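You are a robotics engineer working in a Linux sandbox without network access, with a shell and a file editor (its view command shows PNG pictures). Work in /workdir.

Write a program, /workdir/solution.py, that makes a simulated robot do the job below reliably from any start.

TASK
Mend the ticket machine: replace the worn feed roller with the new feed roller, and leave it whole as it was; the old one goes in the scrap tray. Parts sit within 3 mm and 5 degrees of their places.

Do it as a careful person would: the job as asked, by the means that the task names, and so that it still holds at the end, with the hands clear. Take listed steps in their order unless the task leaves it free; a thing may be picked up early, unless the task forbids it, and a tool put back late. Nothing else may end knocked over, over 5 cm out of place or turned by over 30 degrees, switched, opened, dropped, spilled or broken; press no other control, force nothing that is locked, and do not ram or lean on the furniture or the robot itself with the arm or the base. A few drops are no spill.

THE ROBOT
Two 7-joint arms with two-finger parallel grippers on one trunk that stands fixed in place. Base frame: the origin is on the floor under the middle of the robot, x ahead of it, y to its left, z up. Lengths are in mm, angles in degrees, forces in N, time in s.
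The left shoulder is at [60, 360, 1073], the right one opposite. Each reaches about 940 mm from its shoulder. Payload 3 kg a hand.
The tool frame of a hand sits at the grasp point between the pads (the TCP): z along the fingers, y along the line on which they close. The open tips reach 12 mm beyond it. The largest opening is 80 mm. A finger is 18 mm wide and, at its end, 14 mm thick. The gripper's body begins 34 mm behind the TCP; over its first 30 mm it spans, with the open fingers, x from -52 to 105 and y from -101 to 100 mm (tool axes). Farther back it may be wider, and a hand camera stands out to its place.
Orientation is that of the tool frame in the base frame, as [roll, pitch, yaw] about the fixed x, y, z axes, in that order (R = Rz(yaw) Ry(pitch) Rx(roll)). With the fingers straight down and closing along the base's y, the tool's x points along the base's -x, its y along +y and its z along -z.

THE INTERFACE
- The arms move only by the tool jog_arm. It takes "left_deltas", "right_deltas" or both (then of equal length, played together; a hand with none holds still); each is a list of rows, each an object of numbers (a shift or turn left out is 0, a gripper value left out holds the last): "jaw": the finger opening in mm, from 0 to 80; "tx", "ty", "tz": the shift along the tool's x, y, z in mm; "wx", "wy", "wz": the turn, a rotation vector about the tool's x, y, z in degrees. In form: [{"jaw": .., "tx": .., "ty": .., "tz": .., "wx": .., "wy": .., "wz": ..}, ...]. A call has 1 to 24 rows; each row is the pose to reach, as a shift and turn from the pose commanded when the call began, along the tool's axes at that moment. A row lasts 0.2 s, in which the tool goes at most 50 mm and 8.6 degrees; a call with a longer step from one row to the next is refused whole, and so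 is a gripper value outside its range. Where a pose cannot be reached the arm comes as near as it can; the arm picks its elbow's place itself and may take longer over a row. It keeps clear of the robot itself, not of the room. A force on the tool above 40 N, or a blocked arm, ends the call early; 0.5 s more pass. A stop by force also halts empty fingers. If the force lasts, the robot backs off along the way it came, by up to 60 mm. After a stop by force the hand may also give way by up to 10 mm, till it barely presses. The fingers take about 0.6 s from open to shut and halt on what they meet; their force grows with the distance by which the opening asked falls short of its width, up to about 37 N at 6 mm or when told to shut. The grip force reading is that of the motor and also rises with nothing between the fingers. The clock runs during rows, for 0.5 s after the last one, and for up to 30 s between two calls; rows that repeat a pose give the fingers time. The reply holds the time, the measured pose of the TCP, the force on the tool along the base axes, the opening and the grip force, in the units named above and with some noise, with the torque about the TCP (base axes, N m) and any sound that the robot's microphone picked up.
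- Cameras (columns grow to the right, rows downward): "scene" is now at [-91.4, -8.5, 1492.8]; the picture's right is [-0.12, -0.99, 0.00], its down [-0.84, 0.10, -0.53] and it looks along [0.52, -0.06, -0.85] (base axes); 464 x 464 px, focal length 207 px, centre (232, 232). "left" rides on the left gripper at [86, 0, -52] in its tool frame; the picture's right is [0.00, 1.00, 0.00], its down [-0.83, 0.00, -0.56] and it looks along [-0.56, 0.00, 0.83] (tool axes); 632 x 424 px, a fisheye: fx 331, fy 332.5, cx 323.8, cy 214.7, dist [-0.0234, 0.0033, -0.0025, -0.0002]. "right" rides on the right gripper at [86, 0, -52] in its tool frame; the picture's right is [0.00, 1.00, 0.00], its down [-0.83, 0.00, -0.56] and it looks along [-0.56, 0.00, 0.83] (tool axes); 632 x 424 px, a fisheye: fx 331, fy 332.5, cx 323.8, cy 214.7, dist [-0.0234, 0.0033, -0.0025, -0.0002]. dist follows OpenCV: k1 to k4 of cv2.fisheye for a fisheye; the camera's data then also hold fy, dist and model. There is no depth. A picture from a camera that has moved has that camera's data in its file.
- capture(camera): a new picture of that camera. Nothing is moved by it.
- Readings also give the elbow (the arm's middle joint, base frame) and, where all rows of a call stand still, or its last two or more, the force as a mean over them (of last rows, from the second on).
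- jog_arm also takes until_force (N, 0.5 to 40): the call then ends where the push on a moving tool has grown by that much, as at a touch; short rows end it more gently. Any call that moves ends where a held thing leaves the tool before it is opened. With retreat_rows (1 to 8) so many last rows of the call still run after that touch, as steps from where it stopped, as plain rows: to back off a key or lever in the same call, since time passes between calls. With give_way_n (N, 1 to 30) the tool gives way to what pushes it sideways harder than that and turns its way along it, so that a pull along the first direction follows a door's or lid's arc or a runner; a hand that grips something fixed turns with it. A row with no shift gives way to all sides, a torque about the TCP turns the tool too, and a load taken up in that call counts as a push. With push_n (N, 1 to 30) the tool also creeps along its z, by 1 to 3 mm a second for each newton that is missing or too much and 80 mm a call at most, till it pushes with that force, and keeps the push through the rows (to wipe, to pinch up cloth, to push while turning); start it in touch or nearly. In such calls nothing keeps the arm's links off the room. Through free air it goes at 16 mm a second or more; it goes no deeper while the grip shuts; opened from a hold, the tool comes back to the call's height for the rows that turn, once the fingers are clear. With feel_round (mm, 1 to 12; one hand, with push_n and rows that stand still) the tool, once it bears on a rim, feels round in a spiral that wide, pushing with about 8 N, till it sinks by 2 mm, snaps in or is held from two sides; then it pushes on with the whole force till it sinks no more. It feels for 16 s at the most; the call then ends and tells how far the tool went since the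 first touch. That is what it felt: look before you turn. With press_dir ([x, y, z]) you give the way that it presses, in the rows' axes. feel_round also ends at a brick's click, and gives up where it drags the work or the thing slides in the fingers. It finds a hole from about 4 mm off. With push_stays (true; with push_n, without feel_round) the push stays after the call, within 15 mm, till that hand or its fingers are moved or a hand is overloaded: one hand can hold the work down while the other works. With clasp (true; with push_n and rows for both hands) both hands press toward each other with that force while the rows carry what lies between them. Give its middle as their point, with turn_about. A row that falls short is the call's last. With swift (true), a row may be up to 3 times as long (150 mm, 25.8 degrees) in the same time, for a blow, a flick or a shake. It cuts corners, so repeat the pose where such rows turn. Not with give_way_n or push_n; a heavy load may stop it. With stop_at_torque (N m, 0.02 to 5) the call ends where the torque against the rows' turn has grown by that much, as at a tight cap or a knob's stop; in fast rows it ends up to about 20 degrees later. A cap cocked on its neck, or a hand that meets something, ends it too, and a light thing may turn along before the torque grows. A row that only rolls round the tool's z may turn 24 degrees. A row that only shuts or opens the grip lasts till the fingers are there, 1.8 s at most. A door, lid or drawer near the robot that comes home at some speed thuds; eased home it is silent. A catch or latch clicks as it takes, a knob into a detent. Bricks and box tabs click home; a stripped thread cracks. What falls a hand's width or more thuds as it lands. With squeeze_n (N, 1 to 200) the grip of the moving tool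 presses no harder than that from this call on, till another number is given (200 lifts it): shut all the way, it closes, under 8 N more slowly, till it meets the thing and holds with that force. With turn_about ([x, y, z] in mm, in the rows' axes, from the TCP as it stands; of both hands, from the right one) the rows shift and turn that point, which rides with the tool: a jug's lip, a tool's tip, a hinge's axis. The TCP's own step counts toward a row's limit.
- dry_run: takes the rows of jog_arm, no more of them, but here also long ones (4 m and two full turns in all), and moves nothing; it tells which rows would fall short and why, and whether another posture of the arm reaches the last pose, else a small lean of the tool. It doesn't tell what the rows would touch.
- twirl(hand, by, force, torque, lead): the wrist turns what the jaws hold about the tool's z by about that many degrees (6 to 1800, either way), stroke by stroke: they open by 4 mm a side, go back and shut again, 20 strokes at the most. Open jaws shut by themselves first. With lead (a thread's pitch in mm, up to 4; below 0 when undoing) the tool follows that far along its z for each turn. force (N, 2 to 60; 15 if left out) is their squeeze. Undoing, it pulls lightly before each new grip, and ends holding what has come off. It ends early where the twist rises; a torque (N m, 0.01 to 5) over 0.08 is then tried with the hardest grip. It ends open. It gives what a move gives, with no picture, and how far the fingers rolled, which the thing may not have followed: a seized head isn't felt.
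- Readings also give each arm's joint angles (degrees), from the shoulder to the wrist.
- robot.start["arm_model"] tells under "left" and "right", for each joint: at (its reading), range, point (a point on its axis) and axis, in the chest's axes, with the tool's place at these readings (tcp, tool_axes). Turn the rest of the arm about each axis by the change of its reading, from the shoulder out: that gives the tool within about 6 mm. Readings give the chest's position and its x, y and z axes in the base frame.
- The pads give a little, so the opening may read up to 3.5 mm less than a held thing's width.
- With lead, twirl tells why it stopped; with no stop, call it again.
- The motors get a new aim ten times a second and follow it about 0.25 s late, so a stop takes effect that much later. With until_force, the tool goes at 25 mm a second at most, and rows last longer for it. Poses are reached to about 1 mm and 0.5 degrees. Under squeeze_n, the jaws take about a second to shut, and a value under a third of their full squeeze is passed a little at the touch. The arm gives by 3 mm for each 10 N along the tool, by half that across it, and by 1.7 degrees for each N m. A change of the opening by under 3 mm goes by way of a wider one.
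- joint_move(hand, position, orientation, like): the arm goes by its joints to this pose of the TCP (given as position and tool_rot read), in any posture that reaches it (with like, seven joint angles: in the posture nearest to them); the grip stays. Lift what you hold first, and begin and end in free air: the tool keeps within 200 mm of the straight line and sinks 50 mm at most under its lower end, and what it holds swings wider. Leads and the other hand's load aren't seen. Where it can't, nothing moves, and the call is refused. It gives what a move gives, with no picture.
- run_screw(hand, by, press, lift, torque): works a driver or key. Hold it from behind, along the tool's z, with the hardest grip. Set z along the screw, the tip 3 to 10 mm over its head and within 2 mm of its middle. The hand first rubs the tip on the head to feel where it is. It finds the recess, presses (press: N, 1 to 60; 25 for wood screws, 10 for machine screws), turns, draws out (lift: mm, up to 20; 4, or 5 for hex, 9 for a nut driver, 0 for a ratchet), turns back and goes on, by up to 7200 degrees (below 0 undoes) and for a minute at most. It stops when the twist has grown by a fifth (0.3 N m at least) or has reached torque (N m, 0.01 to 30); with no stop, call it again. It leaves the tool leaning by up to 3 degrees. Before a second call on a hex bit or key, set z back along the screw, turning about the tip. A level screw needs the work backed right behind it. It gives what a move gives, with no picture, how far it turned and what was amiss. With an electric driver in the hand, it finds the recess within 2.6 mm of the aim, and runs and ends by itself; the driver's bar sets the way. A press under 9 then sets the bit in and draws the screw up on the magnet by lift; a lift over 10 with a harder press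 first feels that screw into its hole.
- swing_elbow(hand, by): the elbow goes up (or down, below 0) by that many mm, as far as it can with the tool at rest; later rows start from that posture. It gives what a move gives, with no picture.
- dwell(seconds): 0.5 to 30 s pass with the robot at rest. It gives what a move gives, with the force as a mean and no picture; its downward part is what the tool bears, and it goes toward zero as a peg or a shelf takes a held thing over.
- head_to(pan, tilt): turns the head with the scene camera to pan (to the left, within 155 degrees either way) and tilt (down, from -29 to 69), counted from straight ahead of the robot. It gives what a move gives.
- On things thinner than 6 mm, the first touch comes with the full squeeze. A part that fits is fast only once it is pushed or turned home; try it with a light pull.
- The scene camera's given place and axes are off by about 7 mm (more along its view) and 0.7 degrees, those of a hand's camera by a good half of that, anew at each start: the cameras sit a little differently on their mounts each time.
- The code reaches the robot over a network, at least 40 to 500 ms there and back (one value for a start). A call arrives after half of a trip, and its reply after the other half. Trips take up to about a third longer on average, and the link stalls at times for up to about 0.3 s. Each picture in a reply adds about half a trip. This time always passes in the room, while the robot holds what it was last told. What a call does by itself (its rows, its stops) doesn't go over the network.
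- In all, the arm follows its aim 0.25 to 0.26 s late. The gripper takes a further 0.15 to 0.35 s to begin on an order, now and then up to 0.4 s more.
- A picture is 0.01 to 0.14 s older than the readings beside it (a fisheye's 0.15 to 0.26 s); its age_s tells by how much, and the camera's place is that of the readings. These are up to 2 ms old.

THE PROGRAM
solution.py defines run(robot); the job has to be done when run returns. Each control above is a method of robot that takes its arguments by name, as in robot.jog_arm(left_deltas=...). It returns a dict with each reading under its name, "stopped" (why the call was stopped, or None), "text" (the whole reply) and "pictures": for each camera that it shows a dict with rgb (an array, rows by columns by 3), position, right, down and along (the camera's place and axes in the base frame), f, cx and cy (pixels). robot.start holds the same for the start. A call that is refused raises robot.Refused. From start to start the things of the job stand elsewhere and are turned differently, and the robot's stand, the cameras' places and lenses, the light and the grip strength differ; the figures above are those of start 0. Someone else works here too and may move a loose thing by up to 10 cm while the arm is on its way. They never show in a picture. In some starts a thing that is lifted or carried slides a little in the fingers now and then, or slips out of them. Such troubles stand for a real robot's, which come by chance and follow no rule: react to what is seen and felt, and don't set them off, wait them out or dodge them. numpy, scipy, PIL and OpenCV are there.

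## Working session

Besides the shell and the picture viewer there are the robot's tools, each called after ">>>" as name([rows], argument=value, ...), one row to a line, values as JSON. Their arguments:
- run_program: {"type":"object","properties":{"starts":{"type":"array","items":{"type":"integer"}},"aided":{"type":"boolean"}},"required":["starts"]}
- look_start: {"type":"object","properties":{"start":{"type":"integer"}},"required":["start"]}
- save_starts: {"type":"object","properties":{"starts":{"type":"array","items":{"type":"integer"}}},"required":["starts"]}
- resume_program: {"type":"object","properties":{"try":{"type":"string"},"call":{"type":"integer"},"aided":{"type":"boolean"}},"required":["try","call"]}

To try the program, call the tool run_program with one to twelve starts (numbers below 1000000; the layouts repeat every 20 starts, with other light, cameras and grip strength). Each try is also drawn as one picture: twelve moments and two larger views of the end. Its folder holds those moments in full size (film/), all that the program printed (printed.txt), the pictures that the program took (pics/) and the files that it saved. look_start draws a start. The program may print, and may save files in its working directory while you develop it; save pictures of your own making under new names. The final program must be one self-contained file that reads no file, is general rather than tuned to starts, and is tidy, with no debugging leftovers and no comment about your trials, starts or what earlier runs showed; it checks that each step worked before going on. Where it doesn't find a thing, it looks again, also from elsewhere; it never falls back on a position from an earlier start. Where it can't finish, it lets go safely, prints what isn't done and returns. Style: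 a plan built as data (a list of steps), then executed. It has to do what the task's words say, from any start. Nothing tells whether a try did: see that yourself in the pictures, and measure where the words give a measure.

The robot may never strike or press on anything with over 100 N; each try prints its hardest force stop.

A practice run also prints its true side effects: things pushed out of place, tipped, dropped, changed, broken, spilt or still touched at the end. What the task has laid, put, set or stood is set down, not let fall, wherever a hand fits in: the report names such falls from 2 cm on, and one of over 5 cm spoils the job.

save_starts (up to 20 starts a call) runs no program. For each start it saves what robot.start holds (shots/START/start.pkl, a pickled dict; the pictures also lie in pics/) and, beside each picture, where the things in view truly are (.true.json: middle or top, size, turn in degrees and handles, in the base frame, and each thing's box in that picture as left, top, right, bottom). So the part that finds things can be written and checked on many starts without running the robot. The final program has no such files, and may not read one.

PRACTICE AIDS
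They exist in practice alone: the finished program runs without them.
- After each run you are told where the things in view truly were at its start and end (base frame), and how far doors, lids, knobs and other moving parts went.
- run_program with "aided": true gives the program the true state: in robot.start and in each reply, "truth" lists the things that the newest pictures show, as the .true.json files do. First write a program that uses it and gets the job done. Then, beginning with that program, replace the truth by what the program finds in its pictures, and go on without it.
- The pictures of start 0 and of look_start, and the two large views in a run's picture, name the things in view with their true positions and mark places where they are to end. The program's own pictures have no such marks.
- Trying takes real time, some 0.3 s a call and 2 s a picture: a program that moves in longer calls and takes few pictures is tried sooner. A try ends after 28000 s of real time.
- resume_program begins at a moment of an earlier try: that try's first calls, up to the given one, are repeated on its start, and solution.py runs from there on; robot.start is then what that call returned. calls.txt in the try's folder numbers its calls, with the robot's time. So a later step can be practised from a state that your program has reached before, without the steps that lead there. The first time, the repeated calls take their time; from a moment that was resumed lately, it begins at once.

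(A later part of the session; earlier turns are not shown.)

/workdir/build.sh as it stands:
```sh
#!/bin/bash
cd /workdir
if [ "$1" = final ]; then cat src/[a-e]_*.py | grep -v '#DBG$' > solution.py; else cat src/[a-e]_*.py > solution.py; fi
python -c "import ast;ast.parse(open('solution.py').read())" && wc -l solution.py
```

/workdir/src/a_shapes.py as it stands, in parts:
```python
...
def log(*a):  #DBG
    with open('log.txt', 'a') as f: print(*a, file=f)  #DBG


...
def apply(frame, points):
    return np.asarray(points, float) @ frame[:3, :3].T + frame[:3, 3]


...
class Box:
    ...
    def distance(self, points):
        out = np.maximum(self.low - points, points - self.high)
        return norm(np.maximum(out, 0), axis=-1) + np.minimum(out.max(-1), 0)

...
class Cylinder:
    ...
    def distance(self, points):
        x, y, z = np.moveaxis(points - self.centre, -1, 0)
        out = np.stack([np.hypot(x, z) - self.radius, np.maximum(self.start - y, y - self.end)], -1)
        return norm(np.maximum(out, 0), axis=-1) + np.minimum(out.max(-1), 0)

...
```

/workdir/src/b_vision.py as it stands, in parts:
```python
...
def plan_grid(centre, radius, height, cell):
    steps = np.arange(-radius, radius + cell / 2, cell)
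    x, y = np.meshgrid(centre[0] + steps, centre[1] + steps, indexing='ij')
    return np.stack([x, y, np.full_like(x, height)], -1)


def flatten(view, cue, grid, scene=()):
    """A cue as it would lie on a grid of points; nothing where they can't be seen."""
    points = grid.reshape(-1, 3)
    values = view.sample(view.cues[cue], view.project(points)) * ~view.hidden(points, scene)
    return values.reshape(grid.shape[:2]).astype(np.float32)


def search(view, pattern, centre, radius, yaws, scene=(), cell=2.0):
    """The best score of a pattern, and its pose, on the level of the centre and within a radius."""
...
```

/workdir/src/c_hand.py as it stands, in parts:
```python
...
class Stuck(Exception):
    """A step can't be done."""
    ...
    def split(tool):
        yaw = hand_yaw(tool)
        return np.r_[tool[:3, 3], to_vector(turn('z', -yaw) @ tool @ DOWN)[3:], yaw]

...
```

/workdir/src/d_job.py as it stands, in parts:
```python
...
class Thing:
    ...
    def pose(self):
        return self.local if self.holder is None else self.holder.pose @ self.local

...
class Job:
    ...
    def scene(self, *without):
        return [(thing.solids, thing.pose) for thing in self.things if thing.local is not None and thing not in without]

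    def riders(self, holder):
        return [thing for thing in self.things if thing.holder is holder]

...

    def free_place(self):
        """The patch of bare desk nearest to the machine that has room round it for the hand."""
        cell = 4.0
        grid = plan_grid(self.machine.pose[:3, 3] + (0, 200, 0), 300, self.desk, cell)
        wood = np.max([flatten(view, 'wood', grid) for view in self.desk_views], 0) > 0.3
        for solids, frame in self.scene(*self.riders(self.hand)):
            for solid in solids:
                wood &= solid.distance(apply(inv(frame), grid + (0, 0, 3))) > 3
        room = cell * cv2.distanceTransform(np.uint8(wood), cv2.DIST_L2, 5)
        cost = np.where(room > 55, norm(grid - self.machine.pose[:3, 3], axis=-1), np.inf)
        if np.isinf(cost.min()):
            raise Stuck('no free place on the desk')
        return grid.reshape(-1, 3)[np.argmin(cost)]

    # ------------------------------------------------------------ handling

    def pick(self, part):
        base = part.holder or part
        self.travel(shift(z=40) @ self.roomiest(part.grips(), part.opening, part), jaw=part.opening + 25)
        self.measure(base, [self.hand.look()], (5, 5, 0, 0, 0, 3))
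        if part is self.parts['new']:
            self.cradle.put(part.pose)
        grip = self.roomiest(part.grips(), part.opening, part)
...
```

```bash
cd /workdir; cat runs/009_start0/log.txt | cut -c1-230
```

```text
survey []
   jog 6 None {} t 1.8 at [ 397.2 -520.2 1151.2] 0.0 err [ 2.8 -0.2 -1.2 -0.  -0.1  0. ] F [0.4, -0.5, 0.3] gap 80.1  
   jog 11 80 {} t 5.0 at [ 406.   -41.8 1026.9] -0.1 err [-0.68 -0.08  0.62 -0.01  0.1   0.17] F [-0.1, -0.1, 0.1] gap 80.2  
   view 0
   jog 11 80 {} t 8.8 at [412.9 107.8 989.4] -0.2 err [ 1.71 -0.43 -0.78 -0.07  0.1   0.25] F [-0.8, 0.1, -0.7] gap 80.2  
   view 1
   jog 17 80 {} t 13.3 at [ 396.1 -155.4  933.1] -5.7 err [-2.11  1.11 -0.58  0.02 -0.1  -0.33] F [-0.6, -0.3, 0.3] gap 80.2  
   view 2
   jog 11 80 {} t 16.5 at [ 301.4 -145.8  928.7] -6.1 err [-0.48  0.76  0.83  0.03 -0.2   0.1 ] F [0.6, 0.2, 0.0] gap 80.2  
   view 3
   jog 17 80 {} t 20.9 at [ 354.1 -138.   941. ] -95.8 err [-0.76  0.51  0.04  0.21 -0.2  -0.2 ] F [0.0, -0.1, -0.1] gap 80.2  
   view 4
  measure 0.81 change [-0.5   2.38 -0.12  0.    0.   -1.01] ticket machine [ 386.5 -153.9  823.9] yaw -7.0 TRUE off [ 0.5  0.1 -0.1] yaw -97.0 tilt 0
  measure 1.0 change [-0.56  1.35  0.    0.    0.    0.22] new roller [411.4 -46.2 798.9] yaw 90.2 TRUE off [-0.6 -0.2 -0.1] yaw -90.0 tilt 90
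  measure 0.85 change [-0.24  0.4   0.    0.    0.   -1.13] scrap tray [388.   50.8 790.9] yaw -61.1 TRUE off [-1.  -0.2 -0.1] yaw -62.0 tilt 0
park ['gear side']
  roomiest 3.1 3.1
   jog 7 75 {} t 29.4 at [ 357.3 -100.3  891.6] -97.1 err [ 0.09 -0.51 -0.22 -0.2   0.1   0.09] F [0.0, -0.7, -0.5] gap 75.2  
   view 5
  measure 0.91 change [-0.   -0.36  0.    0.    0.    0.  ] ticket machine [ 386.4 -154.2  823.9] yaw -7.0 TRUE off [ 0.4 -0.2 -0.1] yaw -97.0 tilt 0
  roomiest 3.1 3.1
   jog 2 50 {} t 31.4 at [357.6 -99.7 873.3] -97.2 err [ 1.08 -0.28  0.08 -0.2   0.1   0.19] F [-0.1, 0.5, -0.1] gap 50.0  
   jog 6 None {'until_force': 6} t 33.2 at [ 357.6 -100.9  850.6] -97.2 err [-0.12 -0.13  0.78  0.2   0.    0.19] F [0.4, 0.0, 0.0] gap 50.0  
   jog 4 0 {} t 35.0 at [ 357.8 -100.8  850.7] -96.9 err [ 0.07  0.12  0.29  0.4  -0.   -0.2 ] F [0.0, 0.3, 0.3] gap 32.3  
  in hand [-0.01 -0.01  0.68  0.   -0.5  -0.11]
   view 6
  measure 0.93 change [-0.01 -0.6   0.02  0.5  -0.    0.01] gear side [ 357.7 -101.4  845.9] yaw -7.0 TRUE off [-0.3 -1.4 -0.1] yaw -97.0 tilt 0
   jog 8 None {} t 37.5 at [ 358.  -101.2  875.8] -96.8 err [-0.34  0.3  -0.96  0.   -0.   -0.2 ] F [0.6, 0.3, -0.4] gap 32.3  pop
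   view 7
  measure 0.88 change [ 0.   -0.35 -0.2   0.44  0.    0.19] gear side [ 357.8 -102.1  870.8] yaw -6.7 TRUE off [-0.2 -1.1 -0.2] yaw -97.0 tilt 0
  roomiest 5.0 2.5
   jog 13 None {} t 41.6 at [512.4  11.6 820.9] -96.6 err [ 0.55  0.44 -1.04 -0.4   0.04 -0.2 ] F [-0.2, -0.3, -0.6] gap 32.3  
   view 8
  measure 1.0 change [-0.01  0.4   0.27 -0.5  -0.   -0.11] gear side [512.3  11.  816.2] yaw -6.6 TRUE off [ 0.3 -1.  -0.8] yaw -97.0 tilt 1
   jog 7 None {'until_force': 3} t 44.0 at [511.   10.5 794.5] -96.6 err [-0.75 -0.84 -3.61  0.2   0.04 -0.2 ] F [-0.1, -0.2, 1.2] gap 32.3 stopped in row 7 (left hand): the force on the tool changed by as much as was asked; the c
   jog 4 50 {} t 45.8 at [511.1  10.6 794.5] -96.6 err [ 0.11  0.09 -0.   -0.    0.    0.  ] F [-0.2, -0.1, -0.4] gap 49.5  
   jog 4 None {} t 47.2 at [510.8  10.5 829.4] -96.7 err [-0.08 -0.24  0.1   0.    0.    0.1 ] F [0.0, 0.0, -0.1] gap 49.5  
park ['far side']
  roomiest 5.0 11.6
   jog 17 75 {} t 52.5 at [ 345.8 -198.4  893.1] -96.9 err [ 0.67  0.05 -1.72  0.2  -0.2  -0.11] F [0.7, 0.0, -0.4] gap 74.6  
   view 9
  measure 0.75 change [-0.76  0.24  0.    0.    0.    0.55] ticket machine [ 385.8 -153.5  823.9] yaw -6.5 TRUE off [-0.2  0.5 -0.1] yaw -97.0 tilt 0
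  roomiest 5.0 11.6
   jog 2 50 {} t 54.9 at [ 345.9 -198.7  874.2] -96.4 err [ 0.14  0.48 -0.82  0.2   0.2  -0.06] F [0.8, 0.8, -0.5] gap 49.6  
   jog 6 None {'until_force': 6} t 56.7 at [ 345.4 -198.9  849.8] -96.4 err [-0.12  0.    1.58 -0.1   0.   -0.06] F [-1.1, 0.1, 0.4] gap 49.6  
   jog 4 0 {} t 58.5 at [ 345.4 -198.9  849.8] -96.4 err [-0.06  0.    0.79 -0.05 -0.1  -0.03] F [0.1, -0.2, 0.3] gap 32.7  pop
  in hand [-0.01  0.12  1.58  0.1   0.1  -0.06]
   view 10
  measure 0.86 change [-0.   -0.73  0.11  0.56 -0.   -0.14] far side [ 345.3 -199.5  846. ] yaw -6.6 TRUE off [ 0.3 -0.5 -0. ] yaw -97.0 tilt 0
   jog 7 None {} t 60.8 at [ 345.3 -199.2  873.9] -96.4 err [-0.34 -0.07  0.29 -0.03 -0.05 -0.01] F [0.9, -0.3, -0.3] gap 32.7  
   view 11
  measure 0.91 change [-0.    0.39  0.18 -0.49 -0.   -0.07] far side [ 345.3 -199.4  870.3] yaw -6.7 TRUE off [ 0.3 -0.4 -0.7] yaw -97.0 tilt 0
  roomiest 5.0 1.5
   jog 20 None {} t 66.5 at [335.8 126.7 820. ] -96.4 err [ 0.15  0.78 -1.49  0.    0.08  0.  ] F [-0.4, -0.5, -0.5] gap 32.7  
   view 12
  measure 1.0 change [-0.   -0.18  0.03  0.15 -0.   -0.11] far side [335.7 126.3 816.4] yaw -6.8 TRUE off [-0.3 -0.7  0.4] yaw -97.0 tilt 0
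   jog 7 None {'until_force': 3} t 68.8 at [335.7 127.4 793.3] -96.4 err [ 0.82  0.61 -3.8   0.    0.08  0.  ] F [-2.4, 1.2, 3.3] gap 32.7 stopped in row 7 (left hand): the force on the tool changed by as much as was asked; the co
   jog 4 50 {} t 70.6 at [335.6 127.4 793.3] -96.4 err [-0.01 -0.1  -0.   -0.   -0.    0.  ] F [-0.6, 0.9, -0.6] gap 49.7  
   jog 4 None {} t 72.0 at [334.6 127.4 827.8] -96.4 err [-0.12 -1.04  0.5   0.    0.    0.  ] F [-1.1, 0.3, -0.4] gap 49.7  
scrap ['worn']
  roomiest 2.5 2.6
   jog 18 50 {} t 77.6 at [ 349.8 -149.7  875.8] -96.4 err [-0.24 -0.9   0.02  0.2   0.2  -0.05] F [-0.1, 0.7, 0.4] gap 49.7  
   view 13
  measure 0.69 change [ 0.59 -0.11  0.    0.    0.   -0.45] ticket machine [ 386.3 -154.   823.9] yaw -6.9 TRUE off [ 0.3  0.  -0.1] yaw -97.0 tilt 0
  roomiest 2.5 2.6
   jog 2 25 {} t 80.2 at [ 352.  -148.9  857.4] -96.9 err [ 0.92  0.58  0.5  -0.3   0.2   0.  ] F [0.9, 0.7, 0.5] gap 24.6  
   jog 6 None {'until_force': 6} t 82.0 at [ 351.1 -149.9  835.3] -97.0 err [-0.19 -0.2   0.56  0.1  -0.1   0.09] F [-0.6, -0.2, -0.2] gap 24.6  
   jog 4 0 {} t 83.8 at [ 351.1 -150.   835.2] -97.0 err [-0.19 -0.09  0.38  0.05 -0.05  0.04] F [0.3, 0.2, -0.7] gap 15.4  
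  in hand [0.2  0.29 0.66 0.1  2.9  0.09]
   view 14
  measure 0.61 change [-0.34 -0.46  0.16 -0.74 -0.   -0.17] worn roller [ 351.8 -145.2  831. ] yaw -7.1 TRUE off [-0.2 -1.2 -0. ] yaw -7.0 tilt 90
   jog 7 None {} t 86.3 at [ 351.5 -150.4  860.4] -97.0 err [-0.45  0.46 -0.98  0.03 -0.03  0.02] F [0.3, 0.2, -1.1] gap 15.4  
   view 15
  measure 0.62 change [ 0.15  0.06 -0.09  0.17 -0.    0.2 ] worn roller [ 352.3 -145.6  856.1] yaw -6.9 TRUE off [ 0.3 -1.6  0.1] yaw -7.0 tilt 90
  roomiest 0.3 0.5
   jog 14 None {} t 91.2 at [384.1  48.2 822.1] -151.4 err [ 0.26  0.44 -0.56 -0.1  -0.16  0.12] F [-0.4, 0.3, 0.3] gap 15.4  
   view 16
  measure 0.64 change [-0.13  0.08  0.11  0.02  0.   -0.08] worn roller [388.4  50.7 817.9] yaw -61.3 TRUE off [-0.6 -0.3 -0.1] yaw -60.0 tilt 90
   jog 7 None {'until_force': 3} t 93.7 at [384.3  48.3 796.7] -151.4 err [ 0.52  0.44 -4.15 -0.1  -0.16  0.12] F [-0.3, -0.4, 0.7] gap 15.4 stopped in row 7 (left hand): the force on the tool changed by as much as was asked; the 
   jog 4 25 {} t 95.5 at [384.3  48.3 796.7] -151.4 err [ 0.  0.  0.  0. -0. -0.] F [0.0, -0.2, -0.2] gap 24.5  
   jog 4 None {} t 96.9 at [384.5  48.  832.6] -151.4 err [ 0.04  0.36 -0.9   0.    0.   -0.  ] F [0.7, 0.5, 0.2] gap 24.5  
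fit_in ['new']
  roomiest 1.9 4.0
   jog 20 50 {} t 103.4 at [390.6 -31.  847.6] -20.1 err [ 1.02  0.81  0.26  0.16  0.08 -0.29] F [-0.5, -0.2, -0.8] gap 49.4  
   jog 5 50 {} t 105.0 at [392.3 -45.1 843.5] -0.1 err [ 0.1  -0.35  0.25  0.    0.1   0.31] F [0.9, -0.7, 0.5] gap 49.4  
   view 17
  measure 0.81 change [-0.22 -0.92  0.    0.    0.   -0.14] new roller [412.3 -46.4 798.9] yaw 90.1 TRUE off [ 0.3 -0.4 -0.1] yaw -90.0 tilt 90
  roomiest 1.9 4.0
   jog 2 25 {} t 107.7 at [392.8 -45.3 826.7] -0.1 err [ 0.52 -0.77 -0.87  0.    0.06  0.17] F [0.4, 0.4, 0.6] gap 24.5  
   jog 6 None {'until_force': 6} t 109.5 at [394.1 -45.1 802.7] 0.4 err [-0.78  0.04  0.97  0.   -0.1  -0.3 ] F [-0.6, -0.3, 0.1] gap 24.5  
   jog 4 0 {} t 111.1 at [394.  -45.1 802.8] 0.3 err [-0.29 -0.01  0.39 -0.   -0.02 -0.06] F [0.1, 0.2, -0.1] gap 15.6  
  in hand [ -0.09 -23.32   0.84   0.03 -18.    -0.21]
   view 18
  measure 0.78 change [-0.09 -1.41 -0.05 -1.16  0.    0.51] new roller [413.7 -46.5 798.7] yaw 90.6 TRUE off [ 1.7 -0.5 -0.3] yaw -90.0 tilt 90
   jog 8 None {} t 113.8 at [394.  -44.7 826.4] 0.3 err [-0.15  0.5   0.45  0.    0.09 -0.06] F [-0.3, 0.6, 0.7] gap 15.6  
   view 19
  measure 0.79 change [ 0.01  0.24 -0.09  0.3   0.   -0.03] new roller [413.5 -46.1 822.2] yaw 90.6 TRUE off [ 1.5 -0.1 -0.8] yaw -90.0 tilt 90
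  roomiest 2.2 2.6
   jog 18 None {} t 120.2 at [ 353.9 -126.   865. ] -96.6 err [-0.56 -0.51  0.56  0.01  0.01 -0.27] F [0.1, 0.1, 0.3] gap 15.6  
   view 20
  measure 0.76 change [-0.03 -0.11 -0.21  0.25  0.    0.01] new roller [ 351.7 -145.4  860.1] yaw -6.5 TRUE off [-0.3 -2.4 -0.9] yaw 4.0 tilt 91
  measure 0.96 change [0.03 0.02 0.   0.   0.   0.12] ticket machine [ 386.3 -153.9  823.9] yaw -6.8 TRUE off [ 0.3  0.1 -0.1] yaw -97.0 tilt 0
   jog 3 None {} t 122.2 at [ 354.3 -124.8  855.4] -97.1 err [ 0.54 -0.22  0.3  -0.    0.23  0.27] F [-0.8, 0.2, 0.1] gap 15.6  
   jog 9 None {'until_force': 4} t 124.3 at [ 354.8 -125.7  843.3] -97.1 err [ -0.17   0.76 -10.59  -0.     0.23   0.27] F [0.7, -0.4, -0.7] gap 15.6 stopped in row 7 (left hand): the force on the tool changed by as much as was as
  after touch [ 2.83 -0.27  6.95  0.14  0.   -0.33]
   jog 5 None {'push_n': 8, 'feel_round': 3} t 129.7 at [ 354.6 -125.7  834.9] -97.4 err [-0.16 -0.49  8.39 -0.2  -0.61  0.28] F [-0.1, 0.4, 1.3] gap 15.6 stopped in row 5 (left hand): it sank and bears again, or is held from two 
  after feel [-0.25 -0.35 -0.59 -0.53 -0.19 -0.4 ]
   jog 4 25 {} t 131.5 at [ 355.4 -126.1  835. ] -97.4 err [-0.29  0.85 -0.07  0.   -0.    0.  ] F [0.2, 0.6, 0.8] gap 24.5  
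   jog 4 None {} t 132.9 at [ 355.8 -125.2  868.9] -97.4 err [ 0.79  0.66  1.08 -0.    0.    0.  ] F [0.4, -0.3, 0.0] gap 24.5  
   view 21
  measure 0.74 change [-0.31  0.5   0.    0.    0.   -0.24] ticket machine [ 386.1 -153.5  823.9] yaw -7.0 TRUE off [ 0.1  0.5 -0.1] yaw -97.0 tilt 0
fit_in ['far side']
  roomiest 5.0 3.3
   jog 16 75 {} t 138.0 at [336.1 126.3 836.4] -96.7 err [-0.6   0.64 -1.2   0.2   0.08 -0.09] F [-0.2, -0.7, 1.1] gap 74.8  
   view 22
  measure 1.0 change [-0.28  0.65  0.   -0.    0.    0.2 ] far side [335.3 127.7 789.7] yaw -6.6 TRUE off [-0.7 -0.3 -0.3] yaw -97.0 tilt 0
  roomiest 5.0 3.3
   jog 2 50 {} t 139.8 at [335.1 127.8 816.8] -96.7 err [ 0.11 -0.25  0.41  0.2   0.08  0.11] F [1.0, 0.2, -0.3] gap 49.6  
   jog 6 None {'until_force': 6} t 141.6 at [335.7 127.2 794.2] -96.7 err [-0.41  0.41  1.   -0.1  -0.12  0.11] F [0.4, 0.4, 0.1] gap 49.6  
   jog 4 0 {} t 143.2 at [335.9 127.  795.1] -96.7 err [-0.38  0.43 -0.4  -0.05 -0.06  0.06] F [0.0, -0.1, 3.0] gap 32.7  
  in hand [-0.64  0.6   0.11  0.12  0.1   0.11]
   view 23
  measure 1.0 change [ 0.23 -0.55  0.12  3.1  -0.    0.11] far side [335.5 127.1 789.8] yaw -6.5 TRUE off [-0.5 -0.9 -0.2] yaw -97.0 tilt 0
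   jog 7 None {} t 145.4 at [335.2 127.1 818.8] -96.7 err [-0.17 -0.49  0.1  -0.03 -0.03  0.03] F [-0.8, 0.4, 0.1] gap 32.7  
   view 24
  measure 1.0 change [ 0.23  0.07  0.07 -1.64 -0.   -0.25] far side [335.  127.2 813.6] yaw -6.7 TRUE off [ 0.  -0.8 -0.4] yaw -97.0 tilt 0
   jog 20 None {} t 150.7 at [ 345.5 -198.1  881.1] -96.9 err [ 0.23  0.02 -0.03  0.   -0.22 -0.09] F [-1.0, 1.1, 0.4] gap 32.7  
   view 25
  measure 0.88 change [ 0.06  0.   -0.06  1.94  0.    0.02] far side [ 345.4 -198.1  875.8] yaw -6.9 TRUE off [-0.6 -1.1 -0.2] yaw -97.0 tilt 2
  measure 0.85 change [-0.18  0.51  0.    0.    0.    0.2 ] ticket machine [ 386.  -152.8  823.9] yaw -6.8 TRUE off [-0.   1.2 -0.1] yaw -97.0 tilt 0
   jog 5 None {} t 153.2 at [ 345.5 -197.3  860.6] -96.9 err [ 0.38 -0.01  0.5  -0.09  0.03  0.09] F [0.5, 0.3, -0.2] gap 32.7  
   jog 6 None {'until_force': 4} t 154.4 at [ 345.6 -197.6  856.8] -97.0 err [-0.47  0.14 -8.66 -0.08  0.13  0.19] F [0.4, -0.1, -0.1] gap 32.7 stopped in row 3 (left hand): the force on the tool changed by as much as was asked; t
  after touch [ 0.14  0.07  5.67  0.13 -0.09 -0.18]
   jog 5 None {'push_n': 8, 'feel_round': 3} t 157.6 at [ 345.2 -198.6  851.3] -97.0 err [-0.71 -0.29  5.55  0.1   0.9   0.  ] F [-0.7, -1.1, 1.4] gap 32.7 stopped in row 5 (left hand): it sank and bears again, or is held from two
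  after feel [-0.15 -0.88  0.17  1.03  0.01 -0.19]
   jog 4 50 {} t 159.4 at [ 345.2 -198.6  851.4] -97.0 err [-0.   0.  -0.1 -0.   0.  -0. ] F [0.0, -0.1, -0.4] gap 49.6  
   jog 4 None {} t 160.8 at [ 345.5 -198.7  886.1] -97.0 err [-0.05  0.31  0.25  0.    0.   -0.  ] F [-0.1, -0.4, -0.2] gap 49.6  
   view 26
  measure 0.79 change [-0.05 -1.71  0.    0.    0.   -0.11] ticket machine [ 385.7 -154.6  823.9] yaw -6.9 TRUE off [-0.3 -0.6 -0.1] yaw -97.0 tilt 0
fit_in ['gear side']
  roomiest 5.0 3.2
   jog 17 75 {} t 166.3 at [510.7   8.4 834.7] -96.7 err [-1.63 -0.08  0.58  0.1  -0.44  0.08] F [-0.2, -0.7, 0.1] gap 74.7  
   view 27
  measure 1.0 change [-4.56  0.4   0.    0.   -0.    0.28] gear side [506.5  10.9 789.8] yaw -6.3 TRUE off [-0.5 -0.1 -0.2] yaw -97.0 tilt 0
  roomiest 5.0 3.2
   jog 2 50 {} t 168.1 at [506.1  11.1 816.6] -96.2 err [ 0.12 -0.4   0.68 -0.    0.16 -0.15] F [0.3, 0.3, 0.9] gap 49.7  
   jog 6 None {'until_force': 6} t 169.9 at [505.6  12.  794.8] -96.2 err [ 0.96 -1.    0.48 -0.    0.16 -0.15] F [0.2, 0.2, -0.6] gap 49.7  
   jog 4 0 {} t 171.7 at [506.1  12.  794.9] -96.2 err [ 0.53 -0.    0.14  0.1   0.08 -0.07] F [-0.3, -0.2, -0.1] gap 32.5  
  in hand [ 0.51 -1.03  0.38 -0.16 -0.1  -0.15]
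   view 28
  measure 1.0 change [ 0.02 -1.03 -0.07  0.92  0.    0.4 ] gear side [506.4   9.9 789.7] yaw -6.0 TRUE off [ 0.4 -1.1 -0.3] yaw -96.0 tilt 0
   jog 8 None {} t 174.2 at [506.9  12.3 818.7] -96.2 err [ 0.65  0.76  0.26  0.05  0.04 -0.04] F [-0.5, -1.6, 0.1] gap 32.5  
   view 29
  measure 1.0 change [ 0.01 -0.01  0.01 -0.16 -0.    0.4 ] gear side [507.2  10.2 813.5] yaw -5.6 TRUE off [ 0.2 -0.8 -0.5] yaw -96.0 tilt 0
   jog 13 None {} t 177.8 at [354.5 -98.8 881.8] -97.9 err [-0.03 -2.2  -0.76  0.01 -0.2   0.32] F [-0.1, 1.3, -0.9] gap 32.5  
   view 30
  measure 0.96 change [-0.   -0.34 -0.22  0.38 -0.    0.29] gear side [ 354.7 -101.3  876.4] yaw -7.0 TRUE off [-0.3 -1.3 -0.6] yaw -98.0 tilt 0
  measure 0.86 change [ 0.27  1.15  0.    0.    0.   -0.15] ticket machine [ 386.1 -153.6  823.9] yaw -7.1 TRUE off [ 0.1  0.4 -0.1] yaw -97.0 tilt 0
   jog 6 None {} t 180.4 at [358.1 -96.9 861.7] -97.9 err [ 0.8   0.7  -0.48  0.    0.18 -0.12] F [0.5, -0.1, -0.4] gap 32.5  
   jog 6 None {'until_force': 4} t 181.8 at [358.1 -96.9 857. ] -97.9 err [ 0.65  0.69 -8.78  0.1  -0.32 -0.12] F [0.1, -0.8, 0.1] gap 32.5 stopped in row 4 (left hand): the force on the tool changed by as much as was asked; the c
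  after touch [ 0.71  0.77  5.78 -0.32  0.11  0.12]
   jog 5 None {'push_n': 8, 'feel_round': 3} t 187.8 at [357.4 -99.3 851. ] -97.6 err [-2.34 -0.34  6.06 -0.3   0.7  -0.3 ] F [-0.8, -0.1, 1.1] gap 32.5 stopped in row 5 (left hand): it sank and bears again, or is held from two si
  after feel [ 0.35 -1.63 -0.24  0.38 -0.2   0.42]
   jog 4 50 {} t 189.6 at [357.4 -99.3 851. ] -97.6 err [-0.  0.  0. -0. -0.  0.] F [0.8, -1.1, 0.4] gap 49.5  
   jog 4 None {} t 190.9 at [356.9 -98.7 886.6] -97.6 err [ 0.52 -0.57 -0.61 -0.    0.   -0.  ] F [-0.2, -0.4, -0.4] gap 49.5  
   view 31
  measure 0.85 change [-0.03 -0.56  0.    0.    0.    0.31] ticket machine [ 386.  -153.9  823.9] yaw -6.8 TRUE off [ 0.   0.1 -0.1] yaw -97.0 tilt 0
inspect []
   jog 18 80 {} t 196.7 at [414.2 -44.4 983.6] -0.2 err [-0.8  -0.77 -0.42 -0.16  0.1   0.08] F [0.9, -0.1, 0.5] gap 79.7  
   view 32
```

View /workdir/runs/009_start0/film.png

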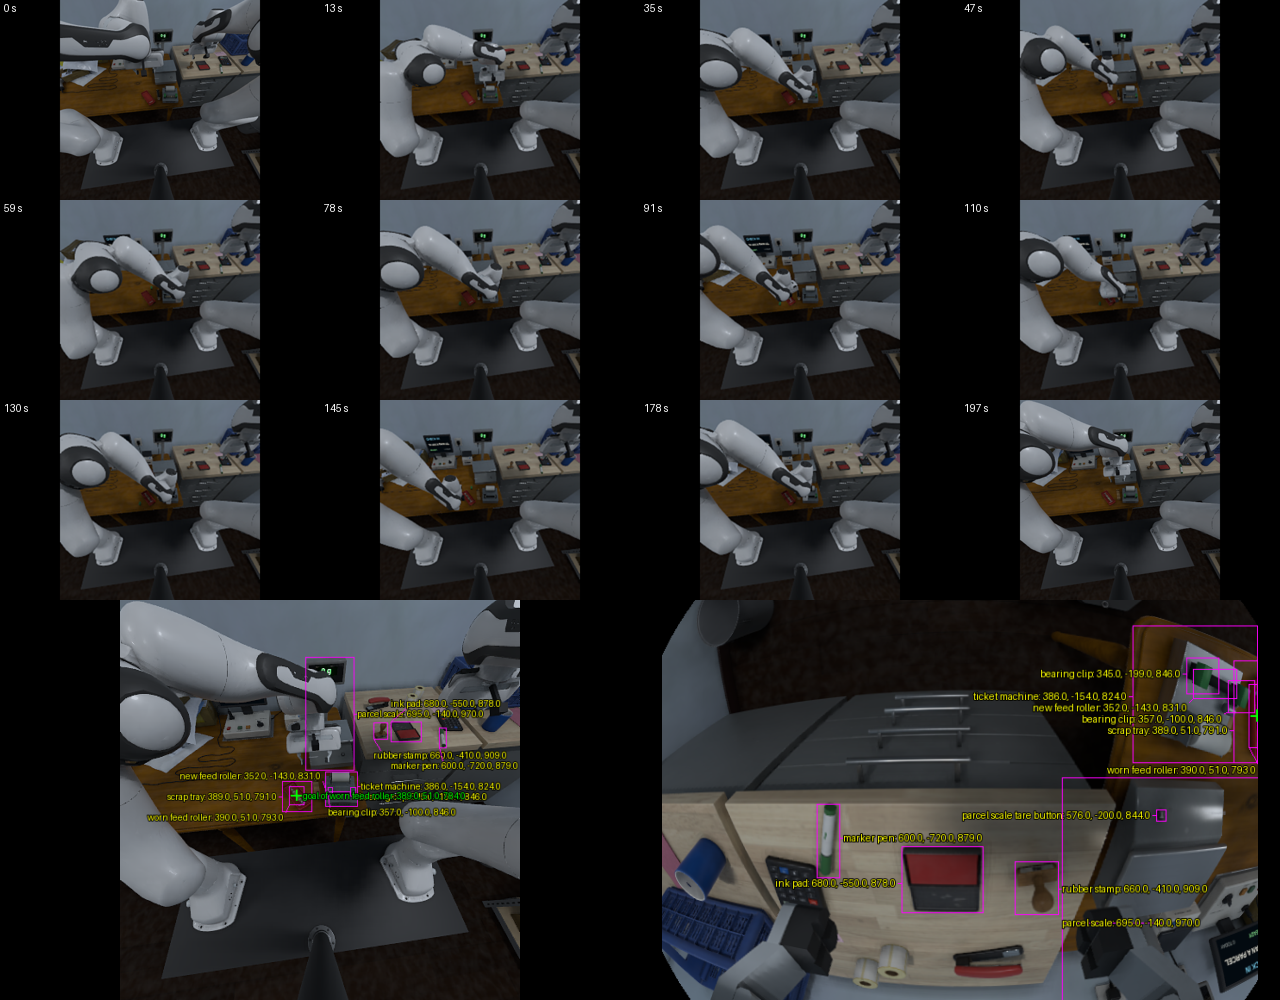

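```bash
cd /workdir; python - <<'E'
s=open('src/d_job.py').read()
old=s[s.index("    def free_place(self):"):s.index("    # ------------------------------------------------------------ handling")]
new='''    def free_place(self):
        """A patch of bare desk near the machine, well away from the edge and from anything unknown."""
        cell, origin = 4.0, self.machine.pose[:3, 3]
        grid = plan_grid(origin + (0, 200, 0), 300, self.desk, cell)
        wood = np.max([flatten(view, 'wood', grid) for view in self.desk_views], 0) > 0.3
        known = np.min([solid.distance(apply(inv(frame), grid)) for solids, frame in self.scene(*self.riders(self.hand))
                        for solid in solids], 0)
        harmless = cv2.morphologyEx(np.uint8(wood | (known < 25) | (grid[..., 0] < origin[0])), cv2.MORPH_CLOSE, np.ones((5, 5)))
        room, elbow_room = (cell * cv2.distanceTransform(np.uint8(mask), cv2.DIST_L2, 5) for mask in (wood & (known > 3), harmless))
        cost = norm(grid - origin, axis=-1) + 10 * np.maximum(65 - room, 0) + 4 * np.maximum(125 - elbow_room, 0)
        best = np.unravel_index(np.argmin(np.where(room > 40, cost, np.inf)), cost.shape)
        log('  free place', grid[best], room[best], elbow_room[best])  #DBG
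        if room[best] <= 40:
            raise Stuck('there is no free place on the desk')
        return grid[best]

'''
s=s.replace(old,new)
open('src/d_job.py','w').write(s)
E
cat > digest.py <<'E'
import sys,re,glob,numpy as np
for d in sorted(sum((glob.glob('runs/'+a+'*') for a in sys.argv[1:]),[]),key=lambda d:(d[:8],int(d.split('start')[1]))):
    print('==',d); view=0
    try: L=open(d+'/log.txt').read().split('\n')
    except Exception: continue
    for l in L:
        if l.startswith('   view'): view=int(l.split()[1]); continue
        show=False
        if l.startswith('  measure'):
            sh=float(l.split()[1]); m=re.search(r'TRUE off \[(.*?)\]',l); c=re.search(r'change \[(.*?)\]',l)
            off=np.array(m.group(1).split(),float) if m else np.zeros(3); ch=np.array(c.group(1).split(),float)
            show=sh<0.5 or abs(off).max()>2.8 or (abs(ch).max()>3.5 and view>5)
        elif l.startswith('   jog'):
            m=re.search(r'gap (\S+) (.*)',l); rest=m.group(2)
            show=('stopped' in rest and 'as much as was asked' not in rest and 'it sank and bears' not in rest) or 'thud' in rest
            if show: l=l[:40]+' ... '+l[l.index(' F '):]
        elif l.startswith(('  after','  roomiest','  in hand','  free')): show=False
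        elif l.startswith('  !'): show=True
        if show: print(f'v{view}',re.sub(r' +',' ',l)[:210])
E
./build.sh
```

```text
766 solution.py
```

>>> run_program(starts=[1,2,3,4,5,6,7,8], aided=true)

```text
start 1: the program ran to its end; ended at 184 s after 101 calls; force stops 0; side effects: none; picture: runs/010_start1/film.png
truly, at the start (base frame, mm): ticket machine middle [545.0, -51.0, 824.0], turned -95.0 degrees; new feed roller middle [562.0, 54.0, 799.0], turned -90.0 degrees; bearing clip middle [514.0, 1.0, 846.0], turned -95.0 degrees; bearing clip middle [505.0, -97.0, 846.0], turned -95.0 degrees; worn feed roller middle [510.0, -43.0, 831.0], turned -167.0 degrees; kiosk scrap top [606.0, 166.0, 784.0], turned -90.0 degrees; scrap tray middle [606.0, 166.0, 791.0], turned -90.0 degrees; parcel scale tare button middle [726.0, -100.0, 844.0], slid to -0.0 (shut 0.0, open 2.0); rubber stamp middle [810.0, -310.0, 909.0], turned -80.0 degrees; ink pad middle [830.0, -450.0, 878.0], turned -90.0 degrees
truly, at the end (base frame, mm): ticket machine middle [544.0, -51.0, 824.0], turned -95.0 degrees; new feed roller middle [510.0, -42.0, 831.0], turned -6.0 degrees; bearing clip middle [514.0, 2.0, 846.0], turned -95.0 degrees; bearing clip middle [505.0, -97.0, 846.0], turned -94.0 degrees; worn feed roller middle [607.0, 168.0, 793.0], turned -89.0 degrees; kiosk scrap top [606.0, 166.0, 784.0], turned -90.0 degrees; scrap tray middle [606.0, 166.0, 791.0], turned -90.0 degrees; parcel scale tare button middle [726.0, -100.0, 844.0], slid to -0.0 (shut 0.0, open 2.0); parcel scale middle [845.0, -40.0, 970.0], turned -90.0 degrees
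truly, parts that move: parcel scale tare button slides from 0 (shut) to 2 (open) mm: -0 at the start, -0 to -0 on the way, -0 at the end

start 2: the program ran to its end; ended at 221 s after 103 calls; force stops 1, the hardest at 40 N; side effects: none; picture: runs/010_start2/film.png
truly, at the start (base frame, mm): ticket machine middle [462.0, -110.0, 824.0], turned -87.0 degrees; new feed roller middle [462.0, 4.0, 799.0], turned -90.0 degrees; bearing clip middle [424.0, -62.0, 846.0], turned -87.0 degrees; bearing clip middle [430.0, -161.0, 846.0], turned -87.0 degrees; worn feed roller middle [426.0, -107.0, 831.0], turned 3.0 degrees; kiosk scrap top [482.0, 106.0, 784.0], turned -97.0 degrees; rubber stamp middle [710.0, -360.0, 909.0], turned -80.0 degrees; ink pad middle [730.0, -500.0, 878.0], turned -90.0 degrees; scrap tray middle [482.0, 106.0, 791.0], turned -97.0 degrees; parcel scale tare button middle [626.0, -150.0, 844.0], slid to -0.0 (shut 0.0, open 2.0); marker pen middle [650.0, -670.0, 879.0], turned -20.0 degrees; parcel scale middle [745.0, -90.0, 970.0], turned -90.0 degrees; top supply unit drawer middle [812.0, -560.0, 744.0], slid to 0.0 (shut 0.0, open 445.0); stapler arm middle [970.0, -422.0, 911.0], turned to -0.0 degrees (shut 0.0, open 9.0); stapler middle [970.0, -420.0, 886.0], turned -75.0 degrees
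truly, at the end (base frame, mm): ticket machine middle [461.0, -110.0, 824.0], turned -87.0 degrees; new feed roller middle [426.0, -105.0, 831.0], turned -177.0 degrees; bearing clip middle [424.0, -62.0, 846.0], turned -87.0 degrees; bearing clip middle [429.0, -161.0, 846.0], turned -87.0 degrees; worn feed roller middle [481.0, 107.0, 793.0], turned 84.0 degrees; kiosk scrap top [482.0, 106.0, 784.0], turned -97.0 degrees; scrap tray middle [482.0, 106.0, 791.0], turned -97.0 degrees; parcel scale tare button middle [626.0, -150.0, 844.0], slid to -0.0 (shut 0.0, open 2.0); parcel scale middle [745.0, -90.0, 970.0], turned -90.0 degrees; marker pen middle [650.0, -670.0, 879.0], turned -20.0 degrees; ink pad middle [730.0, -500.0, 878.0], turned -90.0 degrees; rubber stamp middle [710.0, -360.0, 909.0], turned -80.0 degrees
truly, parts that move: parcel scale tare button slides from 0 (shut) to 2 (open) mm: -0 at the start, -0 to -0 on the way, -0 at the end; top supply unit drawer slides from 0 (shut) to 445 (open) mm: 0 at the start, 0 to 0 on the way, 0 at the end; stapler arm turns from 0 (shut) to 9 (open) degrees: -0 at the start, -0 to -0 on the way, -0 at the end

start 3: the program ran to its end; ended at 200 s after 103 calls; force stops 0; side effects: none; picture: runs/010_start3/film.png
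truly, at the start (base frame, mm): ticket machine middle [377.0, -65.0, 824.0], turned -86.0 degrees; new feed roller middle [362.0, 54.0, 799.0], turned -90.0 degrees; bearing clip middle [339.0, -18.0, 846.0], turned -86.0 degrees; bearing clip middle [346.0, -117.0, 846.0], turned -86.0 degrees; worn feed roller middle [341.0, -63.0, 831.0], turned 4.0 degrees; kiosk scrap top [346.0, 162.0, 784.0], turned -101.0 degrees; rubber stamp middle [610.0, -310.0, 909.0], turned -80.0 degrees; ink pad middle [630.0, -450.0, 878.0], turned -90.0 degrees; parcel scale tare button middle [526.0, -100.0, 844.0], slid to -0.0 (shut 0.0, open 2.0); parcel scale middle [645.0, -40.0, 970.0], turned -90.0 degrees; stapler arm middle [870.0, -371.0, 911.0], turned to -0.0 degrees (shut 0.0, open 9.0); stapler middle [870.0, -370.0, 886.0], turned -75.0 degrees; marker pen middle [550.0, -620.0, 879.0], turned -20.0 degrees; scrap tray middle [346.0, 162.0, 791.0], turned -101.0 degrees
truly, at the end (base frame, mm): ticket machine middle [377.0, -65.0, 824.0], turned -86.0 degrees; new feed roller middle [342.0, -61.0, 831.0], turned -176.0 degrees; bearing clip middle [339.0, -18.0, 846.0], turned -86.0 degrees; bearing clip middle [345.0, -117.0, 846.0], turned -86.0 degrees; worn feed roller middle [345.0, 161.0, 793.0], turned 79.0 degrees; kiosk scrap top [347.0, 162.0, 784.0], turned -101.0 degrees; parcel scale tare button middle [526.0, -100.0, 844.0], slid to -0.0 (shut 0.0, open 2.0); scrap tray middle [347.0, 162.0, 791.0], turned -101.0 degrees; parcel scale middle [645.0, -40.0, 970.0], turned -90.0 degrees; marker pen middle [550.0, -620.0, 879.0], turned -20.0 degrees; ink pad middle [630.0, -450.0, 878.0], turned -90.0 degrees; rubber stamp middle [610.0, -310.0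, 909.0], turned -80.0 degrees; calculator middle [670.0, -720.0, 880.0], turned -98.0 degrees
truly, parts that move: parcel scale tare button slides from 0 (shut) to 2 (open) mm: -0 at the start, -0 to -0 on the way, -0 at the end; stapler arm turns from 0 (shut) to 9 (open) degrees: -0 at the start, -0 to -0 on the way, -0 at the end

start 4: the program ran to its end; ended at 252 s after 103 calls; force stops 0; side effects: none; picture: runs/010_start4/film.png
truly, at the start (base frame, mm): ticket machine middle [464.0, -152.0, 824.0], turned -92.0 degrees; new feed roller middle [462.0, -46.0, 799.0], turned -90.0 degrees; bearing clip middle [431.0, -101.0, 846.0], turned -92.0 degrees; bearing clip middle [427.0, -200.0, 846.0], turned -92.0 degrees; worn feed roller middle [428.0, -145.0, 831.0], turned -2.0 degrees; kiosk scrap top [467.0, 45.0, 784.0], turned -71.0 degrees; rubber stamp middle [710.0, -410.0, 909.0], turned -80.0 degrees; parcel scale tare button middle [626.0, -200.0, 844.0], slid to -0.0 (shut 0.0, open 2.0); scrap tray middle [467.0, 45.0, 791.0], turned -71.0 degrees; ink pad middle [730.0, -550.0, 878.0], turned -90.0 degrees; parcel scale middle [745.0, -140.0, 970.0], turned -90.0 degrees; marker pen middle [650.0, -720.0, 879.0], turned -20.0 degrees
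truly, at the end (base frame, mm): ticket machine middle [463.0, -151.0, 824.0], turned -93.0 degrees; new feed roller middle [429.0, -145.0, 831.0], turned 177.0 degrees; bearing clip middle [430.0, -100.0, 846.0], turned -93.0 degrees; bearing clip middle [426.0, -199.0, 846.0], turned -94.0 degrees; worn feed roller middle [467.0, 46.0, 792.0], turned -72.0 degrees; kiosk scrap top [467.0, 46.0, 784.0], turned -72.0 degrees; scrap tray middle [467.0, 46.0, 791.0], turned -72.0 degrees; parcel scale tare button middle [626.0, -200.0, 844.0], slid to -0.0 (shut 0.0, open 2.0); parcel scale middle [745.0, -140.0, 970.0], turned -90.0 degrees; rubber stamp middle [710.0, -410.0, 909.0], turned -80.0 degrees; ink pad middle [730.0, -550.0, 878.0], turned -90.0 degrees; marker pen middle [650.0, -720.0, 879.0], turned -20.0 degrees
truly, parts that move: parcel scale tare button slides from 0 (shut) to 2 (open) mm: -0 at the start, -0 to -0 on the way, -0 at the end

start 5: the program ran to its end; ended at 197 s after 104 calls; force stops 0; side effects: none; picture: runs/010_start5/film.png
truly, at the start (base frame, mm): ticket machine middle [542.0, -120.0, 824.0], turned -99.0 degrees; new feed roller middle [562.0, 4.0, 799.0], turned -90.0 degrees; bearing clip middle [515.0, -66.0, 846.0], turned -99.0 degrees; bearing clip middle [500.0, -164.0, 846.0], turned -99.0 degrees; worn feed roller middle [508.0, -110.0, 831.0], turned -9.0 degrees; kiosk scrap top [586.0, 95.0, 784.0], turned 86.0 degrees; scrap tray middle [586.0, 95.0, 791.0], turned 86.0 degrees; parcel scale tare button middle [726.0, -150.0, 844.0], slid to -0.0 (shut 0.0, open 2.0); rubber stamp middle [810.0, -360.0, 909.0], turned -80.0 degrees; ink pad middle [830.0, -500.0, 878.0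], turned -90.0 degrees; parcel scale middle [845.0, -90.0, 970.0], turned -90.0 degrees
truly, at the end (base frame, mm): ticket machine middle [542.0, -120.0, 824.0], turned -99.0 degrees; new feed roller middle [508.0, -108.0, 831.0], turned 171.0 degrees; bearing clip middle [515.0, -66.0, 846.0], turned -99.0 degrees; bearing clip middle [499.0, -163.0, 846.0], turned -99.0 degrees; worn feed roller middle [585.0, 97.0, 792.0], turned 86.0 degrees; kiosk scrap top [586.0, 96.0, 784.0], turned 86.0 degrees; scrap tray middle [586.0, 96.0, 791.0], turned 86.0 degrees; parcel scale tare button middle [726.0, -150.0, 844.0], slid to -0.0 (shut 0.0, open 2.0); parcel scale middle [845.0, -90.0, 970.0], turned -90.0 degrees; rubber stamp middle [810.0, -360.0, 909.0], turned -80.0 degrees
truly, parts that move: parcel scale tare button slides from 0 (shut) to 2 (open) mm: -0 at the start, -0 to -0 on the way, -0 at the end

start 6: the program ran to its end; ended at 194 s after 104 calls; force stops 0; side effects: none; picture: runs/010_start6/film.png
truly, at the start (base frame, mm): ticket machine middle [475.0, -166.0, 824.0], turned -92.0 degrees; new feed roller middle [462.0, -46.0, 799.0], turned -90.0 degrees; bearing clip middle [442.0, -115.0, 846.0], turned -92.0 degrees; bearing clip middle [438.0, -214.0, 846.0], turned -92.0 degrees; worn feed roller middle [440.0, -159.0, 831.0], turned -2.0 degrees; kiosk scrap top [475.0, 47.0, 784.0], turned -78.0 degrees; rubber stamp middle [710.0, -410.0, 909.0], turned -80.0 degrees; parcel scale tare button middle [626.0, -200.0, 844.0], slid to -0.0 (shut 0.0, open 2.0); scrap tray middle [475.0, 47.0, 791.0], turned -78.0 degrees; ink pad middle [730.0, -550.0, 878.0], turned -90.0 degrees; parcel scale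 middle [745.0, -140.0, 970.0], turned -90.0 degrees; marker pen middle [650.0, -720.0, 879.0], turned -20.0 degrees
truly, at the end (base frame, mm): ticket machine middle [474.0, -166.0, 824.0], turned -92.0 degrees; new feed roller middle [440.0, -159.0, 831.0], turned 178.0 degrees; bearing clip middle [441.0, -115.0, 846.0], turned -93.0 degrees; bearing clip middle [437.0, -214.0, 846.0], turned -92.0 degrees; worn feed roller middle [475.0, 47.0, 792.0], turned -77.0 degrees; kiosk scrap top [475.0, 47.0, 784.0], turned -78.0 degrees; scrap tray middle [475.0, 47.0, 791.0], turned -78.0 degrees; parcel scale tare button middle [626.0, -200.0, 844.0], slid to -0.0 (shut 0.0, open 2.0); parcel scale middle [745.0, -140.0, 970.0], turned -90.0 degrees; rubber stamp middle [710.0, -410.0, 909.0], turned -80.0 degrees; ink pad middle [730.0, -550.0, 878.0], turned -90.0 degrees; marker pen middle [650.0, -720.0, 879.0], turned -20.0 degrees
truly, parts that move: parcel scale tare button slides from 0 (shut) to 2 (open) mm: -0 at the start, -0 to -0 on the way, -0 at the end

start 7: the program ran to its end; ended at 242 s after 103 calls; force stops 0; side effects: none; picture: runs/010_start7/film.png
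truly, at the start (base frame, mm): ticket machine middle [470.0, -179.0, 824.0], turned -93.0 degrees; new feed roller middle [462.0, -46.0, 799.0], turned -90.0 degrees; bearing clip middle [437.0, -128.0, 846.0], turned -93.0 degrees; bearing clip middle [432.0, -226.0, 846.0], turned -93.0 degrees; worn feed roller middle [434.0, -172.0, 831.0], turned -3.0 degrees; kiosk scrap top [528.0, 59.0, 784.0], turned -79.0 degrees; rubber stamp middle [710.0, -410.0, 909.0], turned -80.0 degrees; ink pad middle [730.0, -550.0, 878.0], turned -90.0 degrees; parcel scale tare button middle [626.0, -200.0, 844.0], slid to -0.0 (shut 0.0, open 2.0); scrap tray middle [528.0, 59.0, 791.0], turned -79.0 degrees; parcel scale middle [745.0, -140.0, 970.0], turned -90.0 degrees; marker pen middle [650.0, -720.0, 879.0], turned -20.0 degrees
truly, at the end (base frame, mm): ticket machine middle [468.0, -178.0, 824.0], turned -94.0 degrees; new feed roller middle [434.0, -170.0, 831.0], turned 176.0 degrees; bearing clip middle [436.0, -126.0, 846.0], turned -94.0 degrees; bearing clip middle [429.0, -225.0, 846.0], turned -94.0 degrees; worn feed roller middle [528.0, 59.0, 793.0], turned -80.0 degrees; kiosk scrap top [528.0, 59.0, 784.0], turned -79.0 degrees; scrap tray middle [528.0, 59.0, 791.0], turned -79.0 degrees; parcel scale tare button middle [626.0, -200.0, 844.0], slid to -0.0 (shut 0.0, open 2.0); parcel scale middle [745.0, -140.0, 970.0], turned -90.0 degrees; rubber stamp middle [710.0, -410.0, 909.0], turned -80.0 degrees; ink pad middle [730.0, -550.0, 878.0], turned -90.0 degrees; marker pen middle [650.0, -720.0, 879.0], turned -20.0 degrees
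truly, parts that move: parcel scale tare button slides from 0 (shut) to 2 (open) mm: -0 at the start, -0 to -0 on the way, -0 at the end

start 8: the program ran to its end; ended at 195 s after 101 calls; force stops 0; side effects: none; picture: runs/010_start8/film.png
truly, at the start (base frame, mm): ticket machine middle [542.0, -64.0, 824.0], turned -86.0 degrees; new feed roller middle [562.0, 54.0, 799.0], turned -90.0 degrees; bearing clip middle [504.0, -17.0, 846.0], turned -86.0 degrees; bearing clip middle [510.0, -116.0, 846.0], turned -86.0 degrees; worn feed roller middle [506.0, -61.0, 831.0], turned 4.0 degrees; kiosk scrap top [596.0, 182.0, 784.0], turned -70.0 degrees; scrap tray middle [596.0, 182.0, 791.0], turned -70.0 degrees; rubber stamp middle [810.0, -310.0, 909.0], turned -80.0 degrees; parcel scale tare button middle [726.0, -100.0, 844.0], slid to -0.0 (shut 0.0, open 2.0); ink pad middle [830.0, -450.0, 878.0], turned -90.0 degrees
truly, at the end (base frame, mm): ticket machine middle [542.0, -64.0, 824.0], turned -86.0 degrees; new feed roller middle [506.0, -60.0, 831.0], turned 3.0 degrees; bearing clip middle [504.0, -17.0, 846.0], turned -87.0 degrees; bearing clip middle [479.0, 165.0, 790.0], turned -86.0 degrees; worn feed roller middle [598.0, 182.0, 792.0], turned -70.0 degrees; kiosk scrap top [596.0, 182.0, 784.0], turned -70.0 degrees; scrap tray middle [596.0, 182.0, 791.0], turned -70.0 degrees; parcel scale tare button middle [726.0, -100.0, 844.0], slid to -0.0 (shut 0.0, open 2.0); parcel scale middle [845.0, -40.0, 970.0], turned -90.0 degrees; rubber stamp middle [810.0, -310.0, 909.0], turned -80.0 degrees
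truly, parts that move: parcel scale tare button slides from 0 (shut) to 2 (open) mm: -0 at the start, -0 to -0 on the way, -0 at the end
```

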